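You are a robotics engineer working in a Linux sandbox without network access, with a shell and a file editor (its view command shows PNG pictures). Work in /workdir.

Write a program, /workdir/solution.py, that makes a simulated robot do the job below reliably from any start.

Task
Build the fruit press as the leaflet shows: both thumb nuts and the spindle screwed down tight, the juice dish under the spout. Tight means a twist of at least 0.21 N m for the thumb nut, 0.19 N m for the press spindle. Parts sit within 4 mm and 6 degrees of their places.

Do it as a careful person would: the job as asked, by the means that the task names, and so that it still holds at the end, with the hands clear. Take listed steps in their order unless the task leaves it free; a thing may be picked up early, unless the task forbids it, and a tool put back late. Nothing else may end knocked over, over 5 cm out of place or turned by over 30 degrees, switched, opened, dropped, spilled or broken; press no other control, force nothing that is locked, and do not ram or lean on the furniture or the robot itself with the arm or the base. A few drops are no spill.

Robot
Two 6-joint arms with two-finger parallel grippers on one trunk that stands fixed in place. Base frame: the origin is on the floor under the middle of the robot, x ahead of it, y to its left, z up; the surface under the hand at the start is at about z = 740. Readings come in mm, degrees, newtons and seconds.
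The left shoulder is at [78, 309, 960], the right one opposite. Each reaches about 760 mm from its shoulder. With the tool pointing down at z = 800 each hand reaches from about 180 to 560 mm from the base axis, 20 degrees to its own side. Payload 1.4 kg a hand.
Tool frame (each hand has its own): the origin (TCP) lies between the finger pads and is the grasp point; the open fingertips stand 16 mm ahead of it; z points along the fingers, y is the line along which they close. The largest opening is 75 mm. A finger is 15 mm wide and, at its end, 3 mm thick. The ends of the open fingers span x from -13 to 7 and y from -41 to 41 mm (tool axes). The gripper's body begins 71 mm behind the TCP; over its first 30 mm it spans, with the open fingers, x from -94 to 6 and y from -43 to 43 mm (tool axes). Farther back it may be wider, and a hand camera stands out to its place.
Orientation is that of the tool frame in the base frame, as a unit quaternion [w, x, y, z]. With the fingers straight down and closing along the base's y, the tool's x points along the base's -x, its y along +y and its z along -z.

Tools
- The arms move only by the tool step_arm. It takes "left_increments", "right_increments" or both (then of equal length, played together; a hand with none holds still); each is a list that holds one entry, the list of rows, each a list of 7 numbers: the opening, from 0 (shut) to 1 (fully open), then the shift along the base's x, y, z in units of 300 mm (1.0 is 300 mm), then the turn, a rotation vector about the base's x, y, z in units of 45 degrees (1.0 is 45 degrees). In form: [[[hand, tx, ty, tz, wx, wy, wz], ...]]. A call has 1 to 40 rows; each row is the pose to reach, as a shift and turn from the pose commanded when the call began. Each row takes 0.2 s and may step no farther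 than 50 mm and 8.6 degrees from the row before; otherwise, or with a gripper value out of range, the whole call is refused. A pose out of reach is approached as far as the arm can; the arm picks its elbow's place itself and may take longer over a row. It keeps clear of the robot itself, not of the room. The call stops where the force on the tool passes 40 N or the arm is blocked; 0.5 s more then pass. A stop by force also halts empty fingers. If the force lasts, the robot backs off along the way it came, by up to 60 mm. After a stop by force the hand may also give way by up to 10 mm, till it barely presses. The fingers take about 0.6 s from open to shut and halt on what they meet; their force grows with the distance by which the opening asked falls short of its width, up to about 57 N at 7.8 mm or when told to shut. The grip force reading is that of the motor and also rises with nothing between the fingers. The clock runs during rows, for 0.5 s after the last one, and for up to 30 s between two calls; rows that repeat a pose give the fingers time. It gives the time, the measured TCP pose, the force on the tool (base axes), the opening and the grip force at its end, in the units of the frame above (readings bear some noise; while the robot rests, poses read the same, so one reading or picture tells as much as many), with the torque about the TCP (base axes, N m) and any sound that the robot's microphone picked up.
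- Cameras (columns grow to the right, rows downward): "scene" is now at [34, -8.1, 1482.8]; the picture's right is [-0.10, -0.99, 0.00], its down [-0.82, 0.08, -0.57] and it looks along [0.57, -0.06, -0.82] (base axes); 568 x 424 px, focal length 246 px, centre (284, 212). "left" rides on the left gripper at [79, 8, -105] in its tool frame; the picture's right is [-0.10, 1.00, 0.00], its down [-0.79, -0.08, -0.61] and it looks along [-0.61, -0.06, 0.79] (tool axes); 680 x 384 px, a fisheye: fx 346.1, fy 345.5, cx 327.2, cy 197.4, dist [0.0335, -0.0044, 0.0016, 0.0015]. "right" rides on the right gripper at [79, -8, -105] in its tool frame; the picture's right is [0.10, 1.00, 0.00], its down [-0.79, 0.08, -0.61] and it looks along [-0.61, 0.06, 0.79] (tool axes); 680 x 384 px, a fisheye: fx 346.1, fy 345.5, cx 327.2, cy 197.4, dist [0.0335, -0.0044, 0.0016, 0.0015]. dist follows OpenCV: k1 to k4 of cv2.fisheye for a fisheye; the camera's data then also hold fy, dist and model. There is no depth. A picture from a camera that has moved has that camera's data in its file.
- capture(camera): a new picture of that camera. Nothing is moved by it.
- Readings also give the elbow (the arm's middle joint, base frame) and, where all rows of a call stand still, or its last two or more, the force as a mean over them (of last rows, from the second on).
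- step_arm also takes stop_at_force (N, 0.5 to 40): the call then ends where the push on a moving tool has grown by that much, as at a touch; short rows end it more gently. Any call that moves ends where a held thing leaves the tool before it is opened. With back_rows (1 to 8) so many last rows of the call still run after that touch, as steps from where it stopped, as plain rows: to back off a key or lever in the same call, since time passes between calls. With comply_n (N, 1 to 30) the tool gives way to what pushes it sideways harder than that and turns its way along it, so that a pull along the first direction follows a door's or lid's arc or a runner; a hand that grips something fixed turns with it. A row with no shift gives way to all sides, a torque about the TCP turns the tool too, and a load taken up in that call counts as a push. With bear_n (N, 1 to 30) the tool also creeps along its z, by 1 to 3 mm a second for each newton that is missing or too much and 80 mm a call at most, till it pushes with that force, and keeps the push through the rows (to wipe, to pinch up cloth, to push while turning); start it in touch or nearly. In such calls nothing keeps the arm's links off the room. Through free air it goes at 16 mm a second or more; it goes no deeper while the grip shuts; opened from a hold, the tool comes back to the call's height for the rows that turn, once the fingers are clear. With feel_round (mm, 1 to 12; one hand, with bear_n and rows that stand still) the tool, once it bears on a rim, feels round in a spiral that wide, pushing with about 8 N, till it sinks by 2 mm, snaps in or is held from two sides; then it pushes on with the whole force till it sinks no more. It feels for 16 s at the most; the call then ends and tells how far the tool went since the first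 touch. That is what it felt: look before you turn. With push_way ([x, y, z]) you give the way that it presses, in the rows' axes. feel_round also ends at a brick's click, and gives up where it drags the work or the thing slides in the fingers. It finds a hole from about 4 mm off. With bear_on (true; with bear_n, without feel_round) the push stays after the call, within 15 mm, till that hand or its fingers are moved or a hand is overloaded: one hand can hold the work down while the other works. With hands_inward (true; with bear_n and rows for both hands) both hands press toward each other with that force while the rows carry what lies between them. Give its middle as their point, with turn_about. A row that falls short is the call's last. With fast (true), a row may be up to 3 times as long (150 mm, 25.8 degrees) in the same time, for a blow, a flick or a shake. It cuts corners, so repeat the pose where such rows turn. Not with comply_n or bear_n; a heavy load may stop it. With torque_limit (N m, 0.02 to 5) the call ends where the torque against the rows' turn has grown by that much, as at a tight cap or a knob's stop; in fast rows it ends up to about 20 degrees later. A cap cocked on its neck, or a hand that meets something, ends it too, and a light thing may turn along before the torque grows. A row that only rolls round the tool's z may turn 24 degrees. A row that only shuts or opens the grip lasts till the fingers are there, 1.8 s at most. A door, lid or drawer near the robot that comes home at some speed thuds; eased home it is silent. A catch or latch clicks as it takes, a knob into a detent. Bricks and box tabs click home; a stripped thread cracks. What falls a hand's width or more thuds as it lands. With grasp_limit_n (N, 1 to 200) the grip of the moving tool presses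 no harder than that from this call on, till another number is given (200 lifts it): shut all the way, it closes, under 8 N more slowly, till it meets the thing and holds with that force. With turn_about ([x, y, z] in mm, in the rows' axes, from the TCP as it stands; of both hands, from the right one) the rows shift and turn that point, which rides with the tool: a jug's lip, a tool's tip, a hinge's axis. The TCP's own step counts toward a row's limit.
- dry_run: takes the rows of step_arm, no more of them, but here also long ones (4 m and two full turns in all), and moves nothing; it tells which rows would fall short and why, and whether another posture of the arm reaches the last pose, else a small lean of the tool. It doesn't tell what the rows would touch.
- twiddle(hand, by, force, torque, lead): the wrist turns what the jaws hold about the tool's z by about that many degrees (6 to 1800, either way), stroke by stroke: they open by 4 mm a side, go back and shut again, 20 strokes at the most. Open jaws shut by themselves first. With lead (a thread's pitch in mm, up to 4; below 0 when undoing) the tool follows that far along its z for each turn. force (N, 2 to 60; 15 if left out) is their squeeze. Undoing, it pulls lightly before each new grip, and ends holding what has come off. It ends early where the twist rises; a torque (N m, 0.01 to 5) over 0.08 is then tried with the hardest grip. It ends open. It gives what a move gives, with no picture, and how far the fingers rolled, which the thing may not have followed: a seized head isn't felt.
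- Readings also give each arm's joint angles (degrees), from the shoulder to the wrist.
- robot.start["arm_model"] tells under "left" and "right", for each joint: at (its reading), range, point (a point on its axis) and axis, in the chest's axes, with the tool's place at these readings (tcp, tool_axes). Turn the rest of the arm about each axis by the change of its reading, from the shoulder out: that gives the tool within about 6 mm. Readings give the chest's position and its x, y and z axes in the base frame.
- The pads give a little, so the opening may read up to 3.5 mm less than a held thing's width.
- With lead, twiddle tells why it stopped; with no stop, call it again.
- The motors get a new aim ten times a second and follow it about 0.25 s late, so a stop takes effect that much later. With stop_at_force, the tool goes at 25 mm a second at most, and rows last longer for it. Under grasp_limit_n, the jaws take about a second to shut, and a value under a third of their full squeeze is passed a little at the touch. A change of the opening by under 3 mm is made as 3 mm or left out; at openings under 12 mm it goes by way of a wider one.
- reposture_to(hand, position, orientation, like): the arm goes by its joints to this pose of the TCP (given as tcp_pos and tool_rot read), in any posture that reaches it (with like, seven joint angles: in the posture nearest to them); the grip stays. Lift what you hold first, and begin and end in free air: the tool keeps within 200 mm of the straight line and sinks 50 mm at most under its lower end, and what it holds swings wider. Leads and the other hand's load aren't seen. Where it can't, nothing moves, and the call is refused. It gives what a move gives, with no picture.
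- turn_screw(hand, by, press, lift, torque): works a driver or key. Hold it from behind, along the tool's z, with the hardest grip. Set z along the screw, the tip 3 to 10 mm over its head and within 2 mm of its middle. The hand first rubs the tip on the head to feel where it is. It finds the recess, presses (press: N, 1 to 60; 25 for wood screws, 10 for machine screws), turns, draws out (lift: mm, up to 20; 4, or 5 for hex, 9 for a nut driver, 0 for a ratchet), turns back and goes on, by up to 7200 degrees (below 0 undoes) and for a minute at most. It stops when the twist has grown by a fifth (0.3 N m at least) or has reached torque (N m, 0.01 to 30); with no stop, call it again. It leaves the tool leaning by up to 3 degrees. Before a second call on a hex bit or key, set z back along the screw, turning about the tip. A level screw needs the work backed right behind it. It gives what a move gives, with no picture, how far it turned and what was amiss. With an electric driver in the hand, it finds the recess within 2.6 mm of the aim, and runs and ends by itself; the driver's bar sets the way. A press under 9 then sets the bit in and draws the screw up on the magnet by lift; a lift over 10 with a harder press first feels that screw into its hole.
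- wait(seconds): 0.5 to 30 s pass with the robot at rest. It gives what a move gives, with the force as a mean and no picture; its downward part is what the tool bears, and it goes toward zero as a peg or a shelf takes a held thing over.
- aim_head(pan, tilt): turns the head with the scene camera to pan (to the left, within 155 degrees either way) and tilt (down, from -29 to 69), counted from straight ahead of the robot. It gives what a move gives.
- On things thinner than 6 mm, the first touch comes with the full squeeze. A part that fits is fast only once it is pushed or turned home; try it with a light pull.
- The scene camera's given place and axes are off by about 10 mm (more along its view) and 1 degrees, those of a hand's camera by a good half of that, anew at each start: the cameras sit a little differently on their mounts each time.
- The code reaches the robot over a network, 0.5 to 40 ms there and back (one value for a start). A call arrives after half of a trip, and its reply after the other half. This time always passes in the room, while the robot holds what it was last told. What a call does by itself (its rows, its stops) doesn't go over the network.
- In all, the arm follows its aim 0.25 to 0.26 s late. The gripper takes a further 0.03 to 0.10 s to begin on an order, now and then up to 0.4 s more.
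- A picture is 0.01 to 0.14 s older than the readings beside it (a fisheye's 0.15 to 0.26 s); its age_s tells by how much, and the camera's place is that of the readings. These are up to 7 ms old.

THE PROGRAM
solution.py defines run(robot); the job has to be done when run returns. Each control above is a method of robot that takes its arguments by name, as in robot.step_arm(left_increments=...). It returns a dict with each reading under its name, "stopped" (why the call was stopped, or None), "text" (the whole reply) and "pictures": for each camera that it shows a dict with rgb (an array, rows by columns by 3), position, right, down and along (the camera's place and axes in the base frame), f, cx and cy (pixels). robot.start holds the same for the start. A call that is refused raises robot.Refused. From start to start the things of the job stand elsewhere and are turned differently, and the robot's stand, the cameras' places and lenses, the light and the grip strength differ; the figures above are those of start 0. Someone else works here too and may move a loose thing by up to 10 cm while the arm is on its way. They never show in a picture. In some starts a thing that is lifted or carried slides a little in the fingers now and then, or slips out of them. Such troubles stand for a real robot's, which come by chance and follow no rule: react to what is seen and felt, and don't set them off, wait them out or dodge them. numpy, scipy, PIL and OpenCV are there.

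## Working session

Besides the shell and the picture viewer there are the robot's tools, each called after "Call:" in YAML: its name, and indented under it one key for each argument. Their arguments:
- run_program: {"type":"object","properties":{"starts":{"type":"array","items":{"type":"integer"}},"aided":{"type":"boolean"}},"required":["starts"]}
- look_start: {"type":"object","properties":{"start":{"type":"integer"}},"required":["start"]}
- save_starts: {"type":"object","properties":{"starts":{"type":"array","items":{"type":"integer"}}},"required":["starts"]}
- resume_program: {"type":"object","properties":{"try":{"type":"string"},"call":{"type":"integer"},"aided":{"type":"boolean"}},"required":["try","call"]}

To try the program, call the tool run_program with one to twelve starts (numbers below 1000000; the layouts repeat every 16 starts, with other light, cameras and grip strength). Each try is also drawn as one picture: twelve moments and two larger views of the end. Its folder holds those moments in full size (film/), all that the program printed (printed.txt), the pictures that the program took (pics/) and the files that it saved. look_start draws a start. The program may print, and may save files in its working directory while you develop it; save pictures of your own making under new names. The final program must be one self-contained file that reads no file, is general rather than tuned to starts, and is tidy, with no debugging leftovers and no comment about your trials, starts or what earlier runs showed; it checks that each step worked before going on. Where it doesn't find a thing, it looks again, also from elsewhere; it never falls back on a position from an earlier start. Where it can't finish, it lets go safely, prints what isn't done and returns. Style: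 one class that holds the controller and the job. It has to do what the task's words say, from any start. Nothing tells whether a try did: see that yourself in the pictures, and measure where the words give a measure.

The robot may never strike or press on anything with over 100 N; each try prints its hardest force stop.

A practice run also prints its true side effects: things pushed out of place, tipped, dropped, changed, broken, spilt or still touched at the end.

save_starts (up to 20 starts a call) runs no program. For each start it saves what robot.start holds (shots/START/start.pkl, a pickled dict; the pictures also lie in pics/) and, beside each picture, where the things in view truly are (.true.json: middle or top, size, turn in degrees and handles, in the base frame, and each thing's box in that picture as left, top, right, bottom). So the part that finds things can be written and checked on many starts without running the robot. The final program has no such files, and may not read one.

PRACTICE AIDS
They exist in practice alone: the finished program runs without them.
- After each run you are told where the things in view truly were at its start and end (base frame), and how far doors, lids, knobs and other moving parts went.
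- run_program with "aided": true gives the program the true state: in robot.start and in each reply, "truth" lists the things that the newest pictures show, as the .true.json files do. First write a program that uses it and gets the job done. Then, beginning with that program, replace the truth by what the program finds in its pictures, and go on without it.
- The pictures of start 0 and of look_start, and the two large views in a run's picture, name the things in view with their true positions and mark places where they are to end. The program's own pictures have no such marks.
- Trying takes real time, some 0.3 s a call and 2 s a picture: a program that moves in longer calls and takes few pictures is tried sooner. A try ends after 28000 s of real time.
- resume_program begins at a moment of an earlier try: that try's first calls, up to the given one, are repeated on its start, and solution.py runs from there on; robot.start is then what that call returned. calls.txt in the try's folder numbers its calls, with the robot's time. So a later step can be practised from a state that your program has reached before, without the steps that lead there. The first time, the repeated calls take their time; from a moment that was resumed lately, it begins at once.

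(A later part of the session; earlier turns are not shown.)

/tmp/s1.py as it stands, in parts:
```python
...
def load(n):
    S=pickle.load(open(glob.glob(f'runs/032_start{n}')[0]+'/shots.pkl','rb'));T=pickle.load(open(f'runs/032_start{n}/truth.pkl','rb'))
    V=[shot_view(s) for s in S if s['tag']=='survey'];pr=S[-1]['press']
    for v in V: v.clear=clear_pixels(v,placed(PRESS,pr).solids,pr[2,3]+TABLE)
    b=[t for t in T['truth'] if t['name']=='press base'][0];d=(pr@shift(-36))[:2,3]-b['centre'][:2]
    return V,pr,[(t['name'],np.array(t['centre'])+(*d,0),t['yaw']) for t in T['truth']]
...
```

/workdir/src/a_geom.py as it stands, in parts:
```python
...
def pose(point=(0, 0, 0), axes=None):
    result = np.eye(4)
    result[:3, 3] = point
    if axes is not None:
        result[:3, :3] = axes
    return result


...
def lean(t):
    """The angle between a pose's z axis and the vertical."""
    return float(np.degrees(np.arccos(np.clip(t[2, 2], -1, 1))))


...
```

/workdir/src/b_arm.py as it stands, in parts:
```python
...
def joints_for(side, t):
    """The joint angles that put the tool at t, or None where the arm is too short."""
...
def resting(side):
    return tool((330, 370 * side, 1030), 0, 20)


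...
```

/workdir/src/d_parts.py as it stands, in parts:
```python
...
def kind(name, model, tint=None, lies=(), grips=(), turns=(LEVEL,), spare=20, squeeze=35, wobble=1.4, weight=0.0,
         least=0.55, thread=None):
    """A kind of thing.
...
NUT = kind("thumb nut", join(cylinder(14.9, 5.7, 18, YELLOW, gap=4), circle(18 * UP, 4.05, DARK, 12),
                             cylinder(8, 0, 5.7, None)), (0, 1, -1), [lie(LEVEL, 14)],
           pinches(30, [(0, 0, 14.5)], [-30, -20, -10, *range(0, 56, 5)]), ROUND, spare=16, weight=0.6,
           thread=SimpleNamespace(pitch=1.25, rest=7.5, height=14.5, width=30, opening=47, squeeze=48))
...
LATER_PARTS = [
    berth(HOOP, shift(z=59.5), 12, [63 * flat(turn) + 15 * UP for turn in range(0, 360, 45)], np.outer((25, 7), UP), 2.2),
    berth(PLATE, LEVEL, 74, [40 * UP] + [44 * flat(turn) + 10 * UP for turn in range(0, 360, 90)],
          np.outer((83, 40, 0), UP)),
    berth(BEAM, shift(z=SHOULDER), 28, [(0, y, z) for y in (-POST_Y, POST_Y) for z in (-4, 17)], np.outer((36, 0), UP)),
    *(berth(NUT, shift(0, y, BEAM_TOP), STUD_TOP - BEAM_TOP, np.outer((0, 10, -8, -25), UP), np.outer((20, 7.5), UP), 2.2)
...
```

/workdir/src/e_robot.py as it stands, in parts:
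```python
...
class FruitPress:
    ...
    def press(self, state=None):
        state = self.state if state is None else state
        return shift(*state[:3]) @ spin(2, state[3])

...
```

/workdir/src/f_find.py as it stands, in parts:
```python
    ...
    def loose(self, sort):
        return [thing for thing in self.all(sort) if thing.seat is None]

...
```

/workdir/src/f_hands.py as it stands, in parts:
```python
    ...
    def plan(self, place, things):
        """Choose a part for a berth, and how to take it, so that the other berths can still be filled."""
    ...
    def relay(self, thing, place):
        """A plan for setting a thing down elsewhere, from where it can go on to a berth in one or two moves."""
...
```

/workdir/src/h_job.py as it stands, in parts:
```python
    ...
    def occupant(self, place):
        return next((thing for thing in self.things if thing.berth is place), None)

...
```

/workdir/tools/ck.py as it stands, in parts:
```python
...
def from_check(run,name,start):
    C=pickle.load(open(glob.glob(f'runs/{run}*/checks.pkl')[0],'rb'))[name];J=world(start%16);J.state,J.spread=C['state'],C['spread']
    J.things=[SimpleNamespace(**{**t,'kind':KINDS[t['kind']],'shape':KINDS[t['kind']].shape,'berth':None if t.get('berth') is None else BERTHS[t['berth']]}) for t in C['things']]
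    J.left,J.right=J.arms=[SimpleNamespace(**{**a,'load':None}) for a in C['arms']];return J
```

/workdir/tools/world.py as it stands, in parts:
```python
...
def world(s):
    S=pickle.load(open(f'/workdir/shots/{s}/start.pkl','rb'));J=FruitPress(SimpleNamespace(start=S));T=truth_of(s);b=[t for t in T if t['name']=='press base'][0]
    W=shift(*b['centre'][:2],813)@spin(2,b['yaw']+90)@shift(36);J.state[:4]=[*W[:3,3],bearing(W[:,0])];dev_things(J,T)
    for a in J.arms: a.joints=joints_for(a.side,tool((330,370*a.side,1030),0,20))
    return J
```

```bash
cd /workdir && cat src/c_vision.py
```

```text
# ---------------------------------------------------------------------------
# Shapes: edge samples for matching, convex solids for hiding and for clearance
# ---------------------------------------------------------------------------
ANY, GREEN, BRIGHT, ORANGE, YELLOW, DARK, GREY, WOOD = range(8)
CUES = np.array([[0, 0, 0], [-1.6, 1.6, 0], [.33, .34, .33], [1.2, .2, -1.1], [.3, .7, -1.1],
                 [-.33, -.34, -.33], [-1.5, 0, 1.9], [1.6, -1.9, 0]], np.float32)


def samples(points, tangents, inward, face_a, face_b, cue, crease):
    """Rows of point, tangent, side where the cue is high, two face normals, cue, crease."""
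    count = len(points)
    parts = [np.broadcast_to(p, (count, 3)) for p in (points, tangents, inward, face_a, face_b)]
    return np.hstack(parts + [np.full((count, 1), cue), np.full((count, 1), crease)])


def line(a, b, inward, face_a, face_b, cue, crease=1, gap=5.0):
    a, b = np.asarray(a, float), np.asarray(b, float)
    count = max(1, int(round(np.linalg.norm(b - a) / gap)))
    along = (np.arange(count)[:, None] + 0.5) / count
    return samples(a + along * (b - a), unit(b - a), inward, face_a, face_b, cue, crease)


def circle(centre, radius, cue, count=24, face=UP, inside=True):
    """A level circle on a face, with the cue high inside or outside it."""
    out = np.array([flat(360 * (k + 0.5) / count) for k in range(count)])
    return shape([samples(centre + radius * out, np.cross(UP, out), -out if inside else out, face, face, cue, 1)])


def shape(edges=(), solids=()):
    return SimpleNamespace(edges=np.vstack([np.zeros((0, 17)), *edges]), solids=list(solids))


def solid(corners, cue=ANY):
    """The planes of the corners' hull, and of its bounding box, which keeps the distance from sharp edges true."""
    ways = np.vstack([np.eye(3), -np.eye(3)])
    bounds = np.column_stack([ways, -(np.asarray(corners) @ ways.T).max(axis=0)])
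    return np.unique(np.vstack([ConvexHull(corners).equations, bounds]).round(6) + 0.0, axis=0), cue


def join(*shapes):
    return shape([s.edges for s in shapes], [x for s in shapes for x in s.solids])


def placed(thing, t):
    edges = thing.edges.copy()
    edges[:, :15] = (edges[:, :15].reshape(-1, 3) @ t[:3, :3].T).reshape(-1, 15)
    edges[:, :3] += t[:3, 3]
    return shape([edges], [(planes @ inverse(t), cue) for planes, cue in thing.solids])


def prism(outline, low, high, cue, creases=False, gap=5.0, taper=1.0):
    """An upright convex prism; with creases the edges inside its outline count as well."""
    outline = np.asarray(outline, float)
    foot = np.column_stack([outline * taper, np.full(len(outline), float(low))])
    head = np.column_stack([outline, np.full(len(outline), float(high))])
    walls = unit(np.cross(np.roll(head, -1, 0) - head, head - foot))
    edges = []
    for k, wall in enumerate(walls):
        if cue is not None:
            edges += [line(head[k], head[k + 1 - len(head)], -wall - UP, wall, UP, cue, 0, gap),
                      line(foot[k], foot[k + 1 - len(foot)], UP - wall, wall, -UP, cue, 0, gap),
                      line(foot[k], head[k], -wall - walls[k - 1], wall, walls[k - 1], cue, 0, gap)]
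        if creases:
            edges += [line(head[k], head[k + 1 - len(head)], -wall, wall, UP, cue, 1, 2 * gap),
                      line(foot[k], head[k], wall, wall, walls[k - 1], cue, 1, 2 * gap)]
    return shape(edges, [solid(np.vstack([foot, head]), ANY if cue is None else cue)])


def rectangle(x0, x1, y0, y1):
    return np.array([(x0, y0), (x1, y0), (x1, y1), (x0, y1)], float)


def outline_of(corners, height):
    """The two ends of each side of a level polygon, and the way inward from it."""
    corners = np.column_stack([corners, np.full(len(corners), float(height))])
    return [(a, b, unit(np.cross(UP, b - a))) for a, b in zip(corners, np.roll(corners, -1, 0))]


def box(x0, x1, y0, y1, low, high, cue, **options):
    return prism(rectangle(x0, x1, y0, y1), low, high, cue, **options)


def polygon(radius, sides):
    return radius * np.array([flat(360 * (k + 0.5) / sides)[:2] for k in range(sides)])


def cylinder(radius, low, high, cue, at=(0, 0), sides=24, **options):
    outline = polygon(radius * 2 / (1 + np.cos(np.pi / sides)), sides)
    return placed(prism(outline, low, high, cue, **options), shift(*at))


def stacked(solids):
    planes = np.vstack([p for p, _ in solids]).astype(np.float32)
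    return planes, np.cumsum([0] + [len(p) for p, _ in solids[:-1]])


def crossings(solids, eye, points, grow):
    """Where the rays from eye (0) to points (1) enter and leave each solid."""
    planes, starts = stacked(solids)
    slope = (points - eye).astype(np.float32) @ planes[:, :3].T
    slope[np.abs(slope) < 1e-6] = 1e-6
    at = (grow - planes[:, :3] @ eye - planes[:, 3]).astype(np.float32) / slope
    enter = np.maximum.reduceat(np.where(slope < 0, at, -np.inf), starts, axis=1)
    leave = np.minimum.reduceat(np.where(slope > 0, at, np.inf), starts, axis=1)
    return enter, leave


def hidden(solids, balls, eye, points):
    """Which points the solids or the balls hide from the eye."""
    way, centres = points - eye, balls[:, :3] - eye
    length = np.linalg.norm(way, axis=1, keepdims=True)
    along = way / length @ centres.T
    nearest = np.clip(along, 0, length)
    squares = (centres ** 2).sum(axis=1) - 2 * along * nearest + nearest ** 2
    result = (squares < (balls[:, 3] + 1.0) ** 2).any(axis=1)
    if solids and len(points):
        enter, leave = crossings(solids, eye, points, 1.0)
        result |= ((enter < leave) & (enter < 1) & (leave > 0)).any(axis=1)
    return result


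def gaps(stack, balls):
    """The distance of each ball from the nearest of the stacked solids."""
    planes, starts = stack
    heights = balls[:, :3].astype(np.float32) @ planes[:, :3].T + planes[:, 3]
    return np.maximum.reduceat(heights, starts, axis=1).min(axis=1) - balls[:, 3]


# ---------------------------------------------------------------------------
# Pictures: projection and the fitting of shapes to edges
# ---------------------------------------------------------------------------
def make_view(picture, place):
    rgb = np.asarray(picture["rgb"], np.float32)
    lens = [picture["f"], picture.get("fy", picture["f"]), picture["cx"], picture["cy"]]
    return SimpleNamespace(rgb=rgb, soft=cv2.GaussianBlur(rgb, (0, 0), 0.7), place=place,
                           lens=np.array(lens, float), dist=picture.get("dist"), slopes={},
                           cover=np.zeros((0, 4)))


def project(view, points):
    local = (points - view.place[:3, 3]) @ view.place[:3, :3]
    if view.dist is None:
        scale = 1 / np.maximum(local[..., 2], 1e-3)
    else:
        radius = np.hypot(local[..., 0], local[..., 1]) + 1e-9
        angle = np.arctan2(radius, local[..., 2])
        scale = angle * np.polyval([*view.dist[::-1], 1], np.minimum(angle, 1.4) ** 2) / radius
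    return local[..., :2] * scale[..., None] * view.lens[:2] + view.lens[2:]


def rays(view, pixels):
    plane = (np.asarray(pixels, float) - view.lens[2:]) / view.lens[:2]
    radius = np.linalg.norm(plane, axis=-1, keepdims=True) + 1e-9
    angle = np.arctan(radius)
    if view.dist is not None:
        for _ in range(5):
            angle = radius / np.polyval([*view.dist[::-1], 1], angle ** 2)
    local = np.concatenate([plane / radius * np.sin(angle), np.cos(angle)], axis=-1)
    return local @ view.place[:3, :3].T


def on_level(view, pixels, height):
    """The points at that height which the pixels show."""
    way, eye = rays(view, pixels), view.place[:3, 3]
    return eye + way * (height - eye[2]) / np.minimum(way[..., 2:], -0.02)


def in_picture(view, pixels, margin=4):
    size = np.array(view.rgb.shape[1::-1])
    return ((pixels > margin) & (pixels < size - 1 - margin)).all(axis=-1)


def pick(image, pixels):
    grid = np.asarray(pixels, np.float32).reshape(len(pixels), -1, 2)
    values = cv2.remap(image, grid, None, cv2.INTER_LINEAR, borderMode=cv2.BORDER_REPLICATE)
    return values.reshape(*pixels.shape[:-1], *image.shape[2:])


def visible_edges(view, thing, t, others=()):
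    """Indices of the edge samples of a thing at pose t that the view shows."""
    eye = apply(inverse(t), view.place[:3, 3])
    edges = thing.edges
    towards = unit(eye - edges[:, :3])
    front_a = (towards * edges[:, 9:12]).sum(1) > 0
    front_b = (towards * edges[:, 12:15]).sum(1) > 0
    index = np.flatnonzero(np.where(edges[:, 16] > 0, front_a & front_b, front_a ^ front_b))
    index = index[np.abs((towards[index] * edges[index, 3:6]).sum(1)) < 0.97]
    index = index[in_picture(view, project(view, apply(t, edges[index, :3])))]
    if thing.solids and len(index):
        inward = edges[index, 6:9]
        inward = unit(inward - towards[index] * (inward * towards[index]).sum(1, keepdims=True))
        near = edges[index, :3] + towards[index] * 2.5 - inward * 0.8 * (edges[index, 16:] == 0)
        enter, leave = crossings(thing.solids, eye, near, -0.4)
        hit, cues = enter < leave, np.array([cue for _, cue in thing.solids])
        alike = (cues == edges[index, 15:16]) & (cues != ANY) & (edges[index, 16:] == 0)
        index = index[~(hit & ((enter < 1) | alike)).any(axis=1)]
    points = apply(t, edges[index, :3] + towards[index] * 3)
    return index[~hidden(others, view.cover, view.place[:3, 3], points)]


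def edge_frames(view, edges, t):
    """Pixels of edge samples, and their normals pointing to where the cue is high."""
    here = project(view, apply(t, edges[:, :3]))
    along = unit(project(view, apply(t, edges[:, :3] + 0.2 * edges[:, 3:6])) - here)
    across = along[:, ::-1] * [1, -1]
    inward = project(view, apply(t, edges[:, :3] + 0.2 * edges[:, 6:9])) - here
    return here, across * np.where((across * inward).sum(1) < 0, -1, 1)[:, None]


def contrast(slope, inside, level, cues):
    """How strongly colour slopes answer their cues; 0.5 is a clear edge.

    Wood takes so many shades that any edge counts which has its hue on the inside.
    """
    cues = cues.astype(int)[:, None]
    value, size = np.einsum("nkc,nc->nk", slope, CUES[cues[:, 0]]), np.sqrt((slope ** 2).mean(axis=2)) * 0.8
    value = np.where(cues == ANY, size, value)
    if (cues == ORANGE).any():
        hue = (inside[..., 0] - inside[..., 2]) / (np.abs(inside.mean(axis=2)) + 15)
        value = np.where(cues == ORANGE, size * np.clip((hue - 0.25) / 0.15, 0, 1), value)
    value = np.maximum(value, 0) / (level + 25.0)
    return value / (value + 0.03)


def edge_peaks(view, pixels, normals, cues, reach):
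    """Offsets and strengths of the edges that cross each normal."""
    steps = np.arange(-reach - 2, reach + 5, dtype=np.float32)
    grid = pixels[:, None] + steps[:, None] * normals[:, None]
    beside = normals[:, None, ::-1] * [1.3, -1.3]
    profile = sum(pick(view.soft, grid + k * beside) for k in (-1, 0, 1)) / 3
    level = profile.mean(axis=(1, 2))[:, None]
    strength = contrast((profile[:, 2:-2] - profile[:, :-4]) / 2, profile[:, 4:], level, cues)
    raw = strength / (1 - strength)
    left, middle, right = raw[:, :-2], raw[:, 1:-1], raw[:, 2:]
    peak = (middle > left) & (middle >= right) & (strength[:, 1:-1] > 0.2)
    fine = 0.5 * (left - right) / np.minimum(left + right - 2 * middle, -1e-9)
    return steps[2:-4] + np.where(peak, fine, 0), np.where(peak, strength[:, 1:-1], 0)


def pixel_rates(view, points, origin):
    """Pixel motion of points for each of the six entries of a step about origin."""
    here = project(view, points)
    rates = np.stack([(project(view, points + 0.05 * e) - here) / 0.05 for e in np.eye(3)], axis=2)
    turning = np.radians(np.cross(np.eye(3)[None], (points - origin)[:, None]))
    return np.concatenate([rates, np.einsum("nij,nkj->nik", rates, turning)], axis=2)


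def match_edges(view, thing, t, others, reach):
    index = visible_edges(view, thing, t, others)
    if len(index) < 3:
        return None
    edges = thing.edges[index]
    pixels, normals = edge_frames(view, edges, t)
    places, strengths = edge_peaks(view, pixels, normals, edges[:, 15], reach)
    rates = np.einsum("ni,nij->nj", normals, pixel_rates(view, apply(t, edges[:, :3]), t[:3, 3]))
    return SimpleNamespace(view=view, index=index, pixels=pixels, normals=normals, places=places,
                           strengths=strengths, rates=rates)


def nearest_peaks(match, expected, width):
    miss = match.places - expected[:, None]
    merit = match.strengths ** 2 / (1 + (miss / width) ** 2) ** 2
    best = np.arange(len(miss)), merit.argmax(axis=1)
    return miss[best], merit[best], match.strengths[best]


def fit(views, thing, start, spread, others=(), reach=6, prior=None):
    """Move a thing's pose until its edges lie on those in the views.

    spread is the covariance of the pose around prior (start, if left out). The result has
    the pose, its covariance, and the share and the count of edge samples that were found.
    """
    prior = start if prior is None else prior
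    stiffness = np.linalg.inv(spread)
    t, result = start, SimpleNamespace(pose=start, spread=spread, share=0.0, count=0, matches=[])
    for widths in ((reach * .7, reach * .5, reach * .35, reach * .25), (2, 1.5, 1.2, 1), (1, .9, .9)):
        matches = [match_edges(v, thing, t, others, int(np.ceil(widths[0] / .7)) + 1) for v in views]
        matches = [m for m in matches if m]
        if not matches:
            break
        step, pull = np.zeros(6), offset(t, prior)
        for width in widths:
            normal, push, found = stiffness.copy(), stiffness @ (pull - step), []
            for m in matches:
                miss, merit, strength = nearest_peaks(m, m.rates @ step, max(width, 0.9))
                weight = merit * 3 / (1 + len(miss) / 60)
                normal += m.rates.T @ (m.rates * weight[:, None])
                push += m.rates.T @ (miss * weight)
                found.append((np.abs(miss) < 1.2) & (strength > 0.3))
            step += np.linalg.solve(normal, push)
        t, found = nudge(t, step), np.concatenate(found)
        result = SimpleNamespace(pose=t, spread=np.linalg.inv(normal), share=found.mean(),
                                 count=int(found.sum()), matches=matches)
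    return result


def gradients(view, blur):
    """Colour slopes along columns and rows, and the colour, after blurring."""
    if blur not in view.slopes:
        smooth = cv2.GaussianBlur(view.rgb, (0, 0), blur)
        view.slopes[blur] = (*(cv2.Sobel(smooth, -1, 1 - k, k) * blur / 6.5 for k in (0, 1)), smooth)
    return view.slopes[blur]


def search(view, thing, start, steps, others=(), gap=1.7, most=160):
    """How well the thing's edges are found after each of the steps from start, gap pixels apart."""
    index = visible_edges(view, thing, start, others)
    if len(index) < 6:
        return np.zeros(len(steps))
    edges = thing.edges[index[np.linspace(0, len(index) - 1, min(most, len(index))).astype(int)]]
    _, normals = edge_frames(view, edges, start)
    arms = edges[:, :3] @ start[:3, :3].T
    turns = Rotation.from_rotvec(steps[:, 3:], degrees=True).as_matrix()
    grid = project(view, ((arms @ turns.transpose(0, 2, 1)).transpose(1, 0, 2) + start[:3, 3] + steps[:, :3]))
    across, down, smooth = gradients(view, max(1.3, round(0.45 * gap)))
    slope = pick(across, grid) * normals[:, :1, None] + pick(down, grid) * normals[:, 1:, None]
    colour = pick(smooth, grid)
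    merit = contrast(slope, colour + slope, colour.mean(axis=2), edges[:, 15])
    return np.where(in_picture(view, grid, 1), merit, 0.15).mean(axis=0)


def locate(views, thing, start, spread, others=(), tries=3):
    """As fit, but first search the whole range that spread allows, from coarse to fine."""
    best, centre, scope = None, start, spread
    for _ in range(3):
        match = next(filter(None, (match_edges(v, thing, centre, others, 1) for v in views)), None)
        if match is None:
            return best or fit(views, thing, start, spread, others)
        root = np.linalg.cholesky(scope)
        _, sizes, ways = np.linalg.svd(match.rates @ root / np.sqrt(len(match.rates)), full_matrices=False)
        gap = 1.7
        while np.prod(2 * np.floor(2.8 * sizes / gap) + 1) > 12000:
            gap *= 1.1
        ticks = [np.arange(-n, n + 1) * gap / max(s, 1e-6) for s, n in zip(sizes, np.floor(2.8 * sizes / gap))]
        draws = np.array(list(itertools.product(*ticks)))
        draws = draws[np.linalg.norm(draws, axis=1) < 3.2]
        steps = draws @ ways @ root.T
        merit = np.mean([search(v, thing, centre, steps, others, gap) for v in views], axis=0)
        merit -= 0.002 * (draws ** 2).sum(axis=1)
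        for _ in range(tries * (1 + (gap > 2.5))):
            if merit.max() > -1:
                top = merit.argmax()
                result = fit(views, thing, nudge(centre, steps[top]), spread, others, 3 + gap, start)
                best = result if best is None or result.share > best.share else best
                merit[np.linalg.norm((draws - draws[top]) * sizes, axis=1) < 1.8 * gap] = -2
        if gap < 2.2:
            break
        root = root @ ways.T * np.minimum(1, 0.55 * gap / np.maximum(sizes, 1e-6))
        centre, scope = best.pose, root @ root.T
    return best


def evidence(found):
    """How much a fit speaks for the thing's being there."""
    return (found.share - 0.2) * np.sqrt(found.count)


def given_place(picture):
    axes = np.column_stack([picture["right"], picture["down"], picture["along"]])
    return pose(picture["position"], Rotation.from_matrix(axes).as_matrix())


# ---------------------------------------------------------------------------
# The table from above: where to start fitting
# ---------------------------------------------------------------------------
CELL = 3.0
GRID = np.stack(np.meshgrid(np.arange(120, 780, CELL), np.arange(-750, 750, CELL), indexing="ij"), axis=-1)
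IN_REACH = np.linalg.norm(np.abs(GRID) - (60, 300), axis=2) < 650


def clear_pixels(view, solids, height):
    """A picture that is 1 where neither the robot nor the solids hide the level at that height."""
    rows, columns = view.rgb.shape[:2]
    pixels = np.stack(np.meshgrid(np.arange(2, columns, 5), np.arange(2, rows, 5)), axis=-1)
    lines = np.array_split(on_level(view, pixels.reshape(-1, 2), height), 8)
    clear = ~np.concatenate([hidden(solids, view.cover * (1, 1, 1, 1.2), view.place[:3, 3], p) for p in lines])
    return cv2.erode(cv2.resize(np.float32(clear.reshape(pixels.shape[:2])), (columns, rows)), np.ones((5, 5)))


def top_view(views, masks, height, tint):
    """How much of a tint (weights for the logarithms of red, green and blue) each cell has, and whether it is seen."""
    points, (total, weight) = np.insert(GRID, 2, height, axis=2), np.zeros((2, *GRID.shape[:2]))
    for view, mask in zip(views, masks):
        pixels, way = project(view, points), points - view.place[:3, 3]
        distance = np.linalg.norm(way, axis=2)
        seen = in_picture(view, pixels) & (pick(mask, pixels) > 0.9) & (way[..., 2] < -0.4 * distance)
        if seen.any():
            value = np.log(pick(view.soft, pixels) + 8) @ tint
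            total += seen * (value - np.median(value[seen])) / distance ** 3
            weight += seen / distance ** 3
    return np.float32(total / (weight + 1e-20)), np.float32(weight > 0)


def section(thing, t, height):
    """The ways to the cells round the origin, and how far they are outside a thing's cut at that height."""
    reach = CELL * (np.linalg.norm(apply(t, thing.edges[:, :3])[:, :2], axis=1).max() // CELL + 6)
    ways = np.stack(np.meshgrid(*[np.arange(-reach, reach + 1, CELL)] * 2, indexing="ij"), axis=-1)
    balls = np.insert(ways.reshape(-1, 2), [2, 2], [height, 0], axis=1)
    outside = (gaps(stacked(placed(thing, t).solids), balls) > 0).reshape(ways.shape[:2])
    return ways, CELL * np.subtract(*(cv2.distanceTransform(np.uint8(p), cv2.DIST_L2, 3) for p in (outside, ~outside)))


def spots(value, seen, thing, lie, count):
    """The merits and the places on the floor at which a thing stands out most from all round it."""
    def mean(part):
        kernel = np.float32(part / part.sum())
        share = cv2.filter2D(seen, -1, kernel, borderType=cv2.BORDER_CONSTANT)
        return cv2.filter2D(value, -1, kernel, borderType=cv2.BORDER_CONSTANT) / np.where(share > 0.2, share, np.nan), share

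    size = np.linalg.norm(apply(lie.pose, thing.edges[:, :3])[:, :2], axis=1).max()
    best, yaws = np.zeros((2, *value.shape))
    for yaw in np.arange(0, lie.span, min(np.degrees(7 / size), 20)):
        ways, gap = section(thing, spin(2, yaw) @ lie.pose, lie.level)
        inside, share = mean((gap < 0) & (gap > -16))
        sides, shares = zip(*(mean((gap > 4) & (gap < 13) & (ways @ flat(yaw + turn)[:2] > 0.7 * np.linalg.norm(ways, axis=2)))
                              for turn in range(0, 360, 90)))
        contrasts = np.nan_to_num(inside - sides, nan=0.05)
        merit = share * (np.mean(contrasts * shares, axis=0) + 2 * contrasts.min(axis=0)) / 3 * IN_REACH
        best, yaws = np.maximum(best, merit), np.where(merit > best, yaw, yaws)
    found = []
    for _ in range(count):
        top = np.unravel_index(best.argmax(), best.shape)
        found.append((best[top], shift(*GRID[top]) @ spin(2, yaws[top])))
        best[np.linalg.norm(GRID - GRID[top], axis=2) < np.clip(0.7 * size, 22, 150)] = 0
    return found
```

```bash
cd /workdir && cat tools/devlib.py dev/common.py dev/full.py dev/drop.py tools/ck.py tools/ed.py tools/mk.py tools/sv.py | head -230
```

```text
import pickle,time,traceback
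np.set_printoptions(precision=2,suppress=True,linewidth=170)
LOGF=[];SHOTS=[];T0=time.time()
def log(*a):
    LOGF.append(' '.join(('%.2f'%x if isinstance(x,(float,np.floating)) else str(x)) for x in a))
def keep(J,view,tag,thing=None):
    SHOTS.append(dict(tag=tag,arm=view.arm.name,rgb=view.rgb.astype(np.uint8),place=view.place.copy(),lens=view.lens,dist=view.dist,cover=view.cover.astype(np.float32),press=J.press(),hand=J.hand(view.arm),
        kind=thing and thing.kind.name,held=thing and J.where(thing),things=[(t.kind.name,J.where(t)) for t in J.things if t is not thing and t.pose is not None]));LOGF[-1:]=[''.join(LOGF[-1:])+' #%d'%(len(SHOTS)-1)]
def finish():
    open('out.txt','w').write('\n'.join(LOGF)+'\n')
    if SHOTS: pickle.dump(SHOTS,open('shots.pkl','wb'))
def guarded(f):
    def run(robot):
        try: f(robot)
        except Exception: log(traceback.format_exc());print(traceback.format_exc()[-600:])
        finally: log('real %.0f'%(time.time()-T0));finish()
    return run
def truths(robot):
    T=robot.capture(camera='scene')['truth'];return T['things'] if isinstance(T,dict) else T
KINDS={k.name:k for k in (STAVE,HOOP,PLATE,BEAM,DISH,NUT,SPINDLE,RACK,TRAY,LEAFLET,CADDY)}
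def dev_things(J,T):
    d=J.press()@shift(-36);b=[t for t in T if t['name']=='press base'][0];S=shift(*(d[:2,3]-b['centre'][:2]),J.state[2]-813)
    M={'beech stave':STAVE,'steel hoop':HOOP,'pressing plate':PLATE,'cross beam':BEAM,'juice dish':DISH,'thumb nut':NUT};J.things=[]
    for t in T:
        if t['name'] in M: J.things.append(new_thing(M[t['name']],S@shift(*t['centre'][:2],t['foot_top_z'][0])@spin(2,t['yaw']+90)))
    st=[t for t in J.things if t.kind is STAVE];c=np.mean([t.pose[:3,3] for t in st],0)
    J.things.append(new_thing(RACK,pose(c,st[0].pose[:3,:3])@shift(-85.5,0,-5)))
    p=J.things[-1].pose[:3,3];q=J.press()[:3,3]
    J.things.append(new_thing(LEAFLET,shift(q[0]+140,q[1],740)))
def of(J,k): return [t for t in J.things if t.kind is k]
def state_of(J,a): return 'F',np.array(J.reading[a.name+'_contact_force']),'T',np.array(J.reading[a.name+'_ft_torque']),'w',J.reading[a.name+'_opening'],J.reading[a.name+'_grasp_force']
class Counter:
    def __init__(s,r): s.r=r;s.n=0;s.start=r.start;s.Refused=r.Refused
    def __getattr__(s,k):
        def f(**a):
            s.n+=1;r=getattr(s.r,k)(**a)
            if k!='capture':
                x=[l for l in r['text'].split('\n') if l.strip() and 'allow a turn' not in l and not l.startswith(('time:','left_','right_','chest','head pan','truth'))]
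                if x or r['stopped']: log('   [%d %s stopped=%s] '%(s.n,k,r['stopped'])+' | '.join(x)[:400])
            return r
        return f
CHECKS={}
def check(J,name):
    "checkpoint for resume"
    A=[{**a.__dict__,'load':None if a.load is None else [t is a.load for t in J.things].index(True)} for a in J.arms]
    CHECKS[name]=dict(n=J.robot.n,state=J.state.copy(),spread=J.spread.copy(),arms=pickle.loads(pickle.dumps(A)),surveys=J.surveys,things=[({**t.__dict__,'kind':t.kind.name,'shape':None,'berth':t.berth and [t.berth is b for b in BERTHS].index(True)}) for t in J.things])
    log('CHECK',name,'call',J.robot.n,'t',J.reading['time']);pickle.dump(CHECKS,open('checks.pkl','wb'))
def restore(robot):
    import base64,zlib
    C=pickle.loads(zlib.decompress(base64.b64decode(SAVED)));J=FruitPress.__new__(FruitPress);J.robot=Counter(robot);J.robot.n=C['n'];J.state,J.spread=C['state'],C['spread']
    J.unseen=[];J.surveys=C.get('surveys',1);J.things=[SimpleNamespace(**{'sure':True,**t,'kind':KINDS[t['kind']],'shape':KINDS[t['kind']].shape,'berth':None if t.get('berth') is None else BERTHS[t['berth']]}) for t in C['things']]
    J.left,J.right=J.arms=[SimpleNamespace(**{'burden':0.,'rests':5,'width':0.,**a,'load':None if a['load'] is None else J.things[a['load']]}) for a in C['arms']];J.note(J.robot.wait(seconds=.5));return J
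def doubt(J,a):
    f=lambda s:inverse(J.press(s))@J.held(a,s);o=f(J.state);R=np.column_stack([offset(o,f(J.state+.01*e))*100 for e in np.eye(48)]);return np.sqrt(np.diag(R@J.spread@R.T))[:3]
def true_in_press(J,names=None,cam='scene'):
    T=J.robot.capture(camera=cam).get('truth');T=(T['things'] if isinstance(T,dict) else T) or []
    b=[t for t in T if t['name']=='press base']
    if not b: return 'no truth'
    b=b[0];W=inverse(shift(*b['centre'][:2],813)@spin(2,b['yaw']+90)@shift(35))
    return '; '.join('%s %s t%s'%(t['name'].split()[-1],apply(W,t['centre']).round(1),t.get('tilt')) for t in T if t['name']!='press base' and (t['name'].split()[-1] in names if names else t['name']!='beech stave'))
DEVHOOK=None
def get(J,things,seat,path):
    p=J.plan(things,seat,path)
    log('==',p.thing.kind.name,p.arm.name,'w',p.width,'tilt',180-lean(p.grip),'merits',*p.merits,'t',J.reading['time'])
    J.take(p);return p
def begin(robot):
    J=FruitPress(Counter(robot));J.find_press();T=truths(J.robot);dev_things(J,T);L,Rr=J.arms
    J.calibrate(Rr);J.park(Rr);J.calibrate(L);J.things=[];dev_things(J,T)
    log(J.state[:6],J.state[6:42].reshape(-1,6))
    staves=of(J,STAVE);rack=of(J,RACK)[0]
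    STAND=stave_shape(POCKET_DEPTH)
    v=J.go_look(L,[t.pose[:3,3]+50*UP for t in staves],330,0,35,skip=staves)
    f=locate([v],join(*[placed(STAND,p) for p in POCKETS]),rack.pose,scatter(8,8,1.5,.3,.3,1.5));log('rack',f.share,offset(rack.pose,f.pose));rack.pose=f.pose
    for t,p in zip(staves,POCKETS): t.pose=rack.pose@p
    check(J,'cal')
    return J
def add_right_things(J,nut2,spin_mid,spin_yaw):
    n=of(J,NUT)[0];S=n.pose[:3,3]-(395,-308,745)
    J.things.append(new_thing(NUT,shift(nut2[0]+S[0],nut2[1]+S[1],n.pose[2,3])))
def reads(J,a): return 'hand',offset(J.press(),J.hand(a))[:3],'q',a.joints,*state_of(J,a)
def tru(J,names,cam):
    T=J.robot.capture(camera=cam).get('truth');T=(T['things'] if isinstance(T,dict) else T) or []
    return [t for t in T if t['name'].split()[-1] in names]
@guarded
def run(robot):
    J=FruitPress(Counter(robot));J.run();log('END',J.reading['time'])
@guarded
def run(robot):
    J=FruitPress(Counter(robot));J.persist(J.find_press);J.persist(J.take_stock);check(J,'stock')
    rng=np.random.default_rng(int(J.state[0]*100))
    def labels(tag):
        T={}
        for a in J.arms: J.park(a)
        T=J.robot.capture(camera='scene').get('truth');T=(T['things'] if isinstance(T,dict) else T) or []
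        pickle.dump(T,open('truth_%s.pkl'%tag,'wb'))
    labels('a')
    for place in [LATER_PARTS[k] for k in (6,5,3,4,1,0,2)]+[FIRST_STAVES[0],OTHER_STAVES[0],FIRST_STAVES[2],OTHER_STAVES[3]]:
        try:
            things=J.loose(place.kind);plan=J.plan(place,things)
            if not plan: log('no plan',place.kind.name);continue
            log('==',place.kind.name,plan.arm.name,180-lean(plan.grip),*plan.merits)
            for t in J.things: t.sure=True
            J.all_sure=lambda:True
            if not J.approach(plan) and not J.approach(J.plan(place,things)): continue
            J.grasp(plan);arm=plan.arm;J.glance(arm)
            room=functools.partial(J.roomer(arm,J.obstacles()),opening=arm.opening)
            goal=J.posture_for(arm,J.hand_at(arm,plan.seat,place.path[0]+16*UP));way=J.spaced(arm,J.route(arm,goal,room),lambda q:np.clip(1.3*room(q),8,30))
            k=max(1,int(len(way)*rng.uniform(.1,.85)));J.send(arm,way[:k]);log('DROP',place.kind.name,J.held(arm)[:3,3],k,len(way))
            J.jaws(arm,arm.opening+14);arm.burden=0.;t,arm.load=arm.load,None;J.things=[x for x in J.things if x is not t];J.robot.wait(seconds=1)
        except (Trouble,TypeError,AttributeError) as e:
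            log('TROUBLE',e)
            for arm in J.arms:
                if arm.load is not None or arm.asked==0: J.jaws(arm,60);arm.burden=0.;arm.load=None
            J.things=[x for x in J.things if x is not plan.thing]
    SHOTS.clear();labels('b');J.unseen=placed(UNSEEN,shift(*J.state[:3])).solids
    J.survey(J.right);J.survey(J.left);check(J,'end');labels('c')
exec(open('/workdir/tools/world.py').read())
def from_check(run,name,start):
    C=pickle.load(open(glob.glob(f'runs/{run}*/checks.pkl')[0],'rb'))[name];J=world(start%16);J.state,J.spread=C['state'],C['spread']
    J.things=[SimpleNamespace(**{**t,'kind':KINDS[t['kind']],'shape':KINDS[t['kind']].shape,'berth':None if t.get('berth') is None else BERTHS[t['berth']]}) for t in C['things']]
    J.left,J.right=J.arms=[SimpleNamespace(**{**a,'load':None}) for a in C['arms']];return J
def sub(p,a,b,n=1):
    s=open(p).read();assert s.count(a)>=1,(p,a);open(p,'w').write(s.replace(a,b) if n==0 else s.replace(a,b,n))
def between(p,a,b,new):
    s=open(p).read();i=s.index(a);j=s.index(b,i) if b else len(s);open(p,'w').write(s[:i]+new+s[j:])
A,B,C,D,E,F,H,G,Jb=['/workdir/src/'+x+'.py' for x in 'a_geom b_arm c_vision d_parts e_robot f_find f_hands g_screws h_job'.split()]
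# mk.py [dev_script [run checkpoint]] : solution.py = src parts + tools/devlib.py + dev script ; no arg = final
import sys,glob,pickle,base64,zlib,os
s=''.join(open(f).read().rstrip('\n')+('\n\n' if os.path.basename(f)[0]>='e' else '\n\n\n') for f in sorted(glob.glob('/workdir/src/[a-y]_*.py')))
if len(sys.argv)>1:
    s+='\n'+open('/workdir/tools/devlib.py').read()+'\n'+open('/workdir/dev/common.py').read()+'\n'+open(sys.argv[1]).read()
    if len(sys.argv)>2:
        d=glob.glob('/workdir/runs/'+sys.argv[2]+'*')[0];C=pickle.load(open(d+'/checks.pkl','rb'))[sys.argv[3]];print('resume',os.path.basename(d),'call',C['n'])
        s+='\nSAVED=%r\n'%base64.b64encode(zlib.compress(pickle.dumps(C)))
else: s=s.rstrip('\n')+'\n\n\n'+open('/workdir/src/z_run.py').read()
open('/workdir/solution.py','w').write(s);compile(s,'solution.py','exec');print(s.count('\n'),'lines')
# sv.py run idx-list scale cols [crop radius mm-free]
exec(open('/workdir/tools/world.py').read())
S=pickle.load(open(glob.glob('runs/'+sys.argv[1]+'*/shots.pkl')[0],'rb'));ims=[]
if len(sys.argv)<3: print([(i,s['tag'],s['arm'][0]) for i,s in enumerate(S)]);sys.exit()
for k in eval(sys.argv[2]):
    s=S[k];v=shot_view(s);it=[(PRESS,s['press'])]
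    if s.get('held') is not None: it.append((KINDS[s['kind']].shape,s['held']))
    R=int(sys.argv[5]) if len(sys.argv)>5 else 0;crop=None
    if R: c=np.clip(project(v,it[-1][1][:3,3]),(R,min(R,192)),(680-R,max(384-R,192)));crop=(c[0]-R,c[1]-R,c[0]+R,c[1]+R)
    oth=[x for n,t in s['things'] for x in placed(KINDS[n].shape,t).solids]
    ims.append(draw(v,it if not os.environ.get('RAW') else [],float(sys.argv[3]),crop,oth,text='%d %s'%(k,s['tag'])))
sheet(ims,int(sys.argv[4]))
```

```bash
cd /workdir && cat tools/world.py tools/dv.py | head -70; grep -n -B6 -A2 "missed the spindle" runs/041_start34/out.txt | cut -c1-200; grep -n -B5 -A1 "not where" runs/041_start3[358]/out.txt | cut -c1-200
```

```text
exec(open('/workdir/tools/dv.py').read());exec(open('/workdir/tools/devlib.py').read())
def truth_of(s):
    T={}
    for c in ['scene','right','left']:
        for t in json.load(open(f'/workdir/shots/{s}/pics/000_{c}.true.json'))['things']: T[(t['name'],tuple(t['centre']))]=t
    return list(T.values())
def world(s):
    S=pickle.load(open(f'/workdir/shots/{s}/start.pkl','rb'));J=FruitPress(SimpleNamespace(start=S));T=truth_of(s);b=[t for t in T if t['name']=='press base'][0]
    W=shift(*b['centre'][:2],813)@spin(2,b['yaw']+90)@shift(36);J.state[:4]=[*W[:3,3],bearing(W[:,0])];dev_things(J,T)
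    for a in J.arms: a.joints=joints_for(a.side,tool((330,370*a.side,1030),0,20))
    return J
# dev utilities on top of src/
import pickle,json,time,sys,glob,os
for _f in sorted(['x']): exec(compile(''.join(open(f).read()+'\n' for f in sorted(glob.glob('/workdir/src/[a-y]_*.py'))),'src','exec'))
np.set_printoptions(precision=2,suppress=True,linewidth=170)
def given(c):
    R=np.array([c['right'],c['down'],c['along']],float).T;u,_,v=np.linalg.svd(R);return pose(c['position'],u@v)
def tcp(r,h): q=r[h+'_tool_rot'];return pose(r[h+'_tcp_pos'],Rotation.from_quat([*q[1:],q[0]]).as_matrix())
def draw(view,items,sc=2,crop=None,others=(),text=''):
    im=cv2.resize(np.clip(view.rgb,0,255).astype(np.uint8)[:,:,::-1],None,fx=sc,fy=sc,interpolation=cv2.INTER_CUBIC).copy()
    for k,(th,t) in enumerate(items):
        m=match_edges(view,th,t,others,3)
        if m is None: continue
        miss,merit,st=nearest_peaks(m,np.zeros(len(m.index)),1)
        for u,e,s_ in zip(m.pixels,miss,st):
            c=(0,255,255) if abs(e)<1.2 and s_>.3 else (255,0,255)
            cv2.circle(im,tuple(((u+.5)*sc*16-8).round().astype(int).tolist()),int(9*max(1,sc/2)),c,-1,cv2.LINE_AA,4)
    if crop is not None: x0,y0,x1,y1=[int(v*sc) for v in crop];im=im[max(y0,0):y1,max(x0,0):x1]
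    if view.dist is not None: im=im[::-1,::-1].copy()
    cv2.putText(im,text,(4,14),0,.5,(255,0,0),1)
    return im
def sheet(ims,cols,out='view/a.png'):
    H=max(i.shape[0] for i in ims);W=max(i.shape[1] for i in ims)
    ims=[cv2.copyMakeBorder(i,0,H-i.shape[0],0,W-i.shape[1],0) for i in ims]
    while len(ims)%cols: ims.append(ims[0]*0)
    cv2.imwrite(out,np.vstack([np.hstack(ims[i:i+cols]) for i in range(0,len(ims),cols)]))
def shot_view(s):
    v=make_view(dict(rgb=s['rgb'],f=s['lens'][0],fy=s['lens'][1],cx=s['lens'][2],cy=s['lens'][3],dist=s['dist']),s['place']);v.cover=s['cover'].astype(float);return v
48-   [70 step_arm stopped=None] heard: thud
49-== spindle right 90.00 7 7
50-sight spindle 0.74 73 [ 2.83  0.42 -2.58  0.1  -3.91 -1.79] #14
51-sight spindle 0.76 73 [-0.42 -1.31  0.72 -0.53  1.7   0.22] #15
52- home [ 0.08  0.16 -0.22]
53-grasp [ 0.4  0.3 -0.2 -0.1  0.3  0.1] w 19.10
54:TROUBLE the fingers missed the spindle
55-== thumb nut right 25.00 4.83 6.72
56-sight thumb nut 1.00 42 [ 1.35 -1.83 -2.87 -0.05  0.19 -0.24] #16
runs/041_start33/out.txt-38-   at [ 340.38 -345.04  745.68] lean 0.57
runs/041_start33/out.txt-39-CHECK stock call 46 t 69.40
runs/041_start33/out.txt-40-== juice dish left 30.00 7 7
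runs/041_start33/out.txt-41-sight juice dish 0.23 11 [ 7.77  1.29  1.43 -0.06  0.3  -0.  ] #8
runs/041_start33/out.txt-42-sight juice dish 0.23 11 [10.51  1.64 -0.26 -0.07  0.37 -0.01] #9
runs/041_start33/out.txt:43:TROUBLE the juice dish is not where it was
runs/041_start33/out.txt-44-== spindle right 90.00 7 7
--
runs/041_start35/out.txt-62-DROP thumb nut [ 437.06 -172.95  953.57] 9 12
runs/041_start35/out.txt-63-   [88 step_arm stopped=None] heard: thud
runs/041_start35/out.txt-64-== thumb nut right 35.00 3.95 7
runs/041_start35/out.txt-65-sight thumb nut 0.07 3 [-3.18  2.46  0.44 -0.06 -0.06  0.01] #17
runs/041_start35/out.txt-66-sight thumb nut 0.24 10 [-5.48 15.11  6.35 -0.32 -0.28  0.05] #18
runs/041_start35/out.txt:67:TROUBLE the thumb nut is not where it was
runs/041_start35/out.txt-68-== pressing plate right 30.00 7 7
--
runs/041_start38/out.txt-96-DROP cross beam [ 438.13 -165.35  876.49] 6 18
runs/041_start38/out.txt-97-   [147 step_arm stopped=None] heard: thud
runs/041_start38/out.txt-98-== stave left 20.00 7 7
runs/041_start38/out.txt-99-sight stave 0.04 3 [ 0.07 -2.57  0.    0.3   0.01 -0.07] #32
runs/041_start38/out.txt-100-sight stave 0.28 16 [12.92 10.66  4.46 -1.98  1.47  0.03] #33
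runs/041_start38/out.txt:101:TROUBLE the stave is not where it was
runs/041_start38/out.txt-102-== stave left 30.00 7 7
```

```bash
cd /workdir && grep -h "^grasp" -B0 runs/04[01]_*/out.txt | awk '{print $NF}' | sort -n | uniq -c | awk '{printf "%s:%s ",$2,$1}'; echo; grep -h -A8 "== *spindle\|== RELAY spindle" runs/04[01]_*/out.txt | grep "^grasp\|==" | cut -c1-120
```

```text
--:183 0.00:1 8.10:12 8.20:42 8.30:5 10.80:1 11.10:2 11.30:2 11.50:3 11.60:1 11.80:1 12.00:1 12.10:2 12.20:1 12.90:1 13.30:1 19.10:1 21.80:5 21.90:2 22.00:8 22.10:8 22.20:18 22.30:11 22.60:1 26.70:1 26.90:1 27.00:1 27.10:1 27.20:3 27.30:5 28.50:3 28.80:6 28.90:3 29.00:6 29.10:2 29.20:2 35.00:2 35.10:6 35.20:2 35.30:2 54.20:1 54.40:1 54.90:1 55.00:2 55.20:2 55.40:1 
==  spindle right w 24 tilt 90.00 pinch [-18.   0.   0.] merits 7 7 at [0. 0.] t 1463.60
grasp [-0.2 -0.  -0.4  0.1  0.4 -0.3] w 22.10
==  spindle right w 24 tilt 90.00 pinch [-18.   0.   0.] merits 7 7 at [0. 0.] t 1469.80
grasp [-1.1  1.  -0.5 -0.2  0.1 -0. ] w 22.00
==  spindle right w 24 tilt 90.00 pinch [-18.   0.   0.] merits 7 7 at [0. 0.] t 1750.80
grasp [ 1.4  0.2  1.3  0.2  0.3 -0. ] w 22.60
==  spindle right w 24 tilt 90.00 pinch [-18.   0.   0.] merits 7 7 at [0. 0.] t 1407.70
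==  spindle right w 24 tilt 90.00 pinch [-15. -11.   0.] merits 2.42 7 at [0. 0.] t 1498.80
==  spindle right w 24 tilt 90.00 pinch [-18.   0.   0.] merits 7 7 at [0. 0.] t 1466.00
grasp [ 0.8 -0.9 -0.6 -0.   0.2 -0.2] w 22.10
== spindle right 90.00 7 7
grasp [ 0.3  0.2 -0.5 -0.2  0.3 -0. ] w 22.10
== spindle right 90.00 7 7
grasp [-0.6  1.  -0.4 -0.1  0.3  0.1] w 22.00
== thumb nut right 20.00 5.09 7
== spindle right 90.00 7 7
grasp [ 0.4  0.3 -0.2 -0.1  0.3  0.1] w 19.10
== thumb nut right 25.00 4.83 6.72
== spindle right 90.00 7 7
grasp [ 0.6 -0.9  0.2  0.2  0.  -0.1] w 22.20
== thumb nut right 10.00 5.63 6.88
== spindle right 90.00 7 6.24
grasp [-0.9  0.  -0.8 -0.2  0.2 -0.1] w 22.30
== spindle right 90.00 7 7
grasp [-0.5 -1.2  0.2  0.2  0.1  0.1] w 22.30
```

```bash
cd /workdir && ls runs/041_start34 runs/041_start34/pics | head -30; ls runs/041_start34/pics | wc -l; sed -n 70,80p runs/041_start34/calls.txt | cut -c1-150
```

```text
runs/041_start34:
calls.txt
checks.pkl
film
film.png
out.txt
pics
printed.txt
shots.pkl
solution.py
truth_a.pkl
truth_b.pkl
truth_c.pkl

runs/041_start34/pics:
000_left.json
000_left.png
000_right.json
000_right.png
000_scene.json
000_scene.png
002_scene.json
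002_scene.png
004_right.json
004_right.png
007_right.json
007_right.png
009_right.json
009_right.png
010_right.json
206
70 145.4 s step_arm
71 146.9 s wait
72 149.6 s step_arm
73 152.8 s step_arm
74 153.1 s capture
75 153.4 s capture
76 156.5 s step_arm
77 156.8 s capture
78 157.1 s capture
79 158.8 s step_arm
80 160.1 s step_arm
```

```bash
cd /workdir && python - <<'E'
exec(open('/workdir/tools/world.py').read())
S=pickle.load(open('runs/041_start34/shots.pkl','rb'));print(len(S))
import glob
fs=sorted(glob.glob('runs/041_start34/pics/*.png'));print([os.path.basename(f) for f in fs if 70<int(os.path.basename(f)[:3])<92])
E
sed -n 80,92p runs/041_start34/calls.txt
```

```text
8
['072_scene.png', '075_left.png', '076_left.png', '078_left.png', '079_left.png', '084_left.png']
80 160.1 s step_arm
81 161.4 s step_arm
82 166.5 s step_arm
83 166.8 s capture
84 167.1 s capture
85 170.2 s step_arm
86 170.4 s capture
87 172.4 s step_arm
88 174.1 s step_arm
89 177.4 s step_arm
90 177.7 s capture
91 180.7 s step_arm
92 181.8 s step_arm
```

```bash
cd /workdir && ls runs/041_start34/pics/*.png | xargs -n1 basename | tr '\n' ' ' | cut -c1-1100; cat tools/mont.py
```

```text
000_left.png 000_right.png 000_scene.png 002_scene.png 004_right.png 007_right.png 009_right.png 010_right.png 013_right.png 014_right.png 016_right.png 020_left.png 023_left.png 024_left.png 027_left.png 028_left.png 030_left.png 033_left.png 037_right.png 038_right.png 040_right.png 043_right.png 045_right.png 049_left.png 052_left.png 054_left.png 057_left.png 058_left.png 062_right.png 065_right.png 067_right.png 068_right.png 069_right.png 072_scene.png 075_left.png 076_left.png 078_left.png 079_left.png 084_left.png 092_right.png 093_right.png 095_right.png 096_right.png 102_right.png 103_right.png 106_right.png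 110_right.png 116_right.png 117_right.png 120_right.png 121_right.png 122_right.png 126_right.png 127_right.png 133_right.png 134_right.png 136_right.png 137_right.png 143_right.png 150_left.png 151_left.png 153_left.png 154_left.png 159_left.png 160_left.png 161_left.png 167_right.png 168_right.png 171_right.png 172_right.png 176_right.png 177_right.png 178_right.png 185_left.png 186_left.png 188_left.png 189_left.png 194_left.png 199_left.png 202_left.png 206_left.png
import sys,cv2,numpy as np
# mont.py out cols scale [rot] files...
out,cols,sc=sys.argv[1],int(sys.argv[2]),float(sys.argv[3]);fs=sys.argv[4:]
rot=fs[0]=='rot'
if rot: fs=fs[1:]
ims=[]
for f in fs:
    im=cv2.imread(f)
    if rot and 'scene' not in f: im=im[::-1,::-1]
    im=cv2.resize(im,None,fx=sc,fy=sc,interpolation=cv2.INTER_CUBIC if sc>1 else cv2.INTER_AREA)
    cv2.putText(im,f.split('/')[-1][:-4],(4,14),0,.5,(0,255,255),1);ims.append(im)
H=max(i.shape[0] for i in ims);W=max(i.shape[1] for i in ims)
ims=[cv2.copyMakeBorder(i,0,H-i.shape[0],0,W-i.shape[1],0) for i in ims]
while len(ims)%cols: ims.append(ims[0]*0)
cv2.imwrite(out,np.vstack([np.hstack(ims[i:i+cols]) for i in range(0,len(ims),cols)]))
```

```bash
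cd /workdir && P=runs/041_start34/pics; python tools/mont.py view/a.png 2 0.9 rot $P/093_right.png $P/096_right.png $P/102_right.png $P/103_right.png
```

```text
(no output)
```

View /workdir/view/a.png

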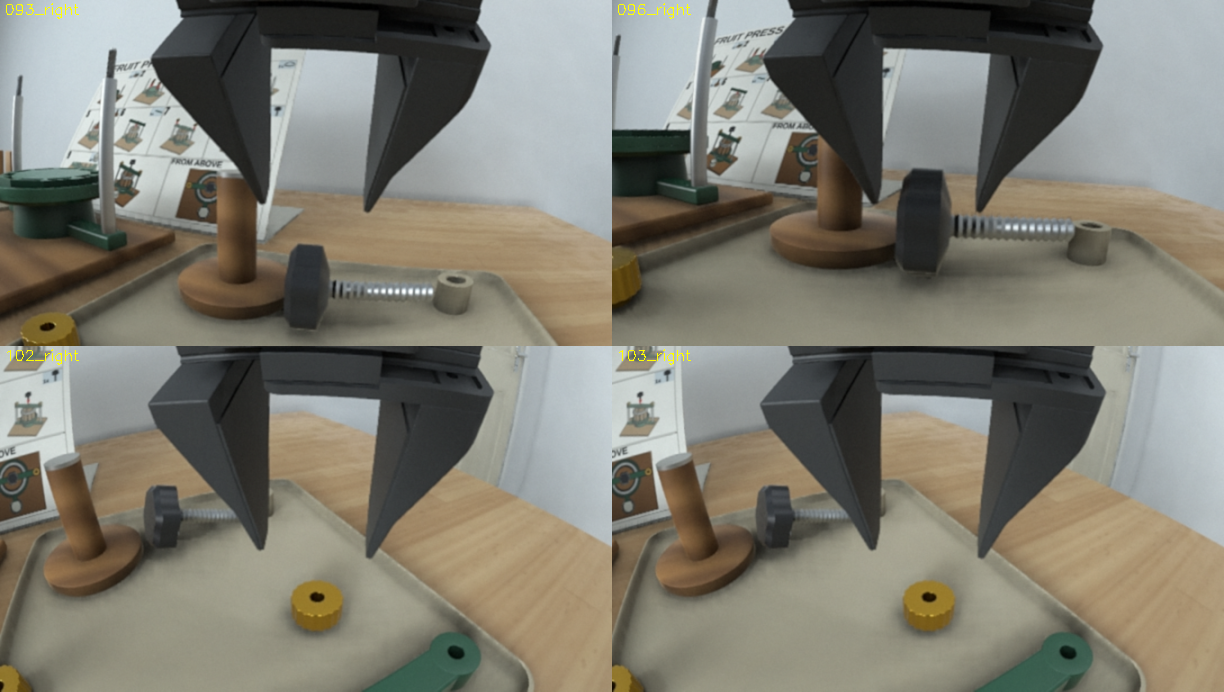

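```bash
cd /workdir && cat > /tmp/n37.py <<'E'
exec(open('/workdir/tools/ck.py').read())
C=pickle.load(open('runs/040_start37/checks.pkl','rb'));print(list(C))
J=from_check('040_start37',list(C)[-1],37)
for a in J.arms: a.joints=joints_for(a.side,resting(a.side))
print(J.state[:4])
for t in J.things:
    if t.seat is None: print(t.kind.name,t.pose[:3,3])
n=J.loose(NUT)
place=[b for b in LATER_PARTS if b.kind is NUT and J.occupant(b) is None][0]
t0=time.time();p=J.plan(place,n);print(p and (p.arm.name,180-lean(p.grip),p.merits),time.time()-t0)
t0=time.time();p=J.relay(n[0],place);print(p and (p.arm.name,180-lean(p.grip),p.merits,(J.press()@p.seat)[:3,3]),time.time()-t0)
E
python /tmp/n37.py
```

```text
['stock', 's1', 's2', 's3', 's4', 's5', 's6', 's7', 's8', 's9', 's10', 's11', 's12', 's13', 's14']
[ 433.2  -131.67  813.81  -91.67]
leaflet [ 577.87 -166.27  739.59]
tray of parts [ 392.52 -390.92  741.2 ]
tray of staves [396.74 206.21 741.2 ]
juice dish [306.39 273.77 746.2 ]
spindle [ 434.79 -572.    767.7 ]
thumb nut [ 220.26 -444.88  741.2 ]
None 0.44954395294189453
None 3.758176326751709
```

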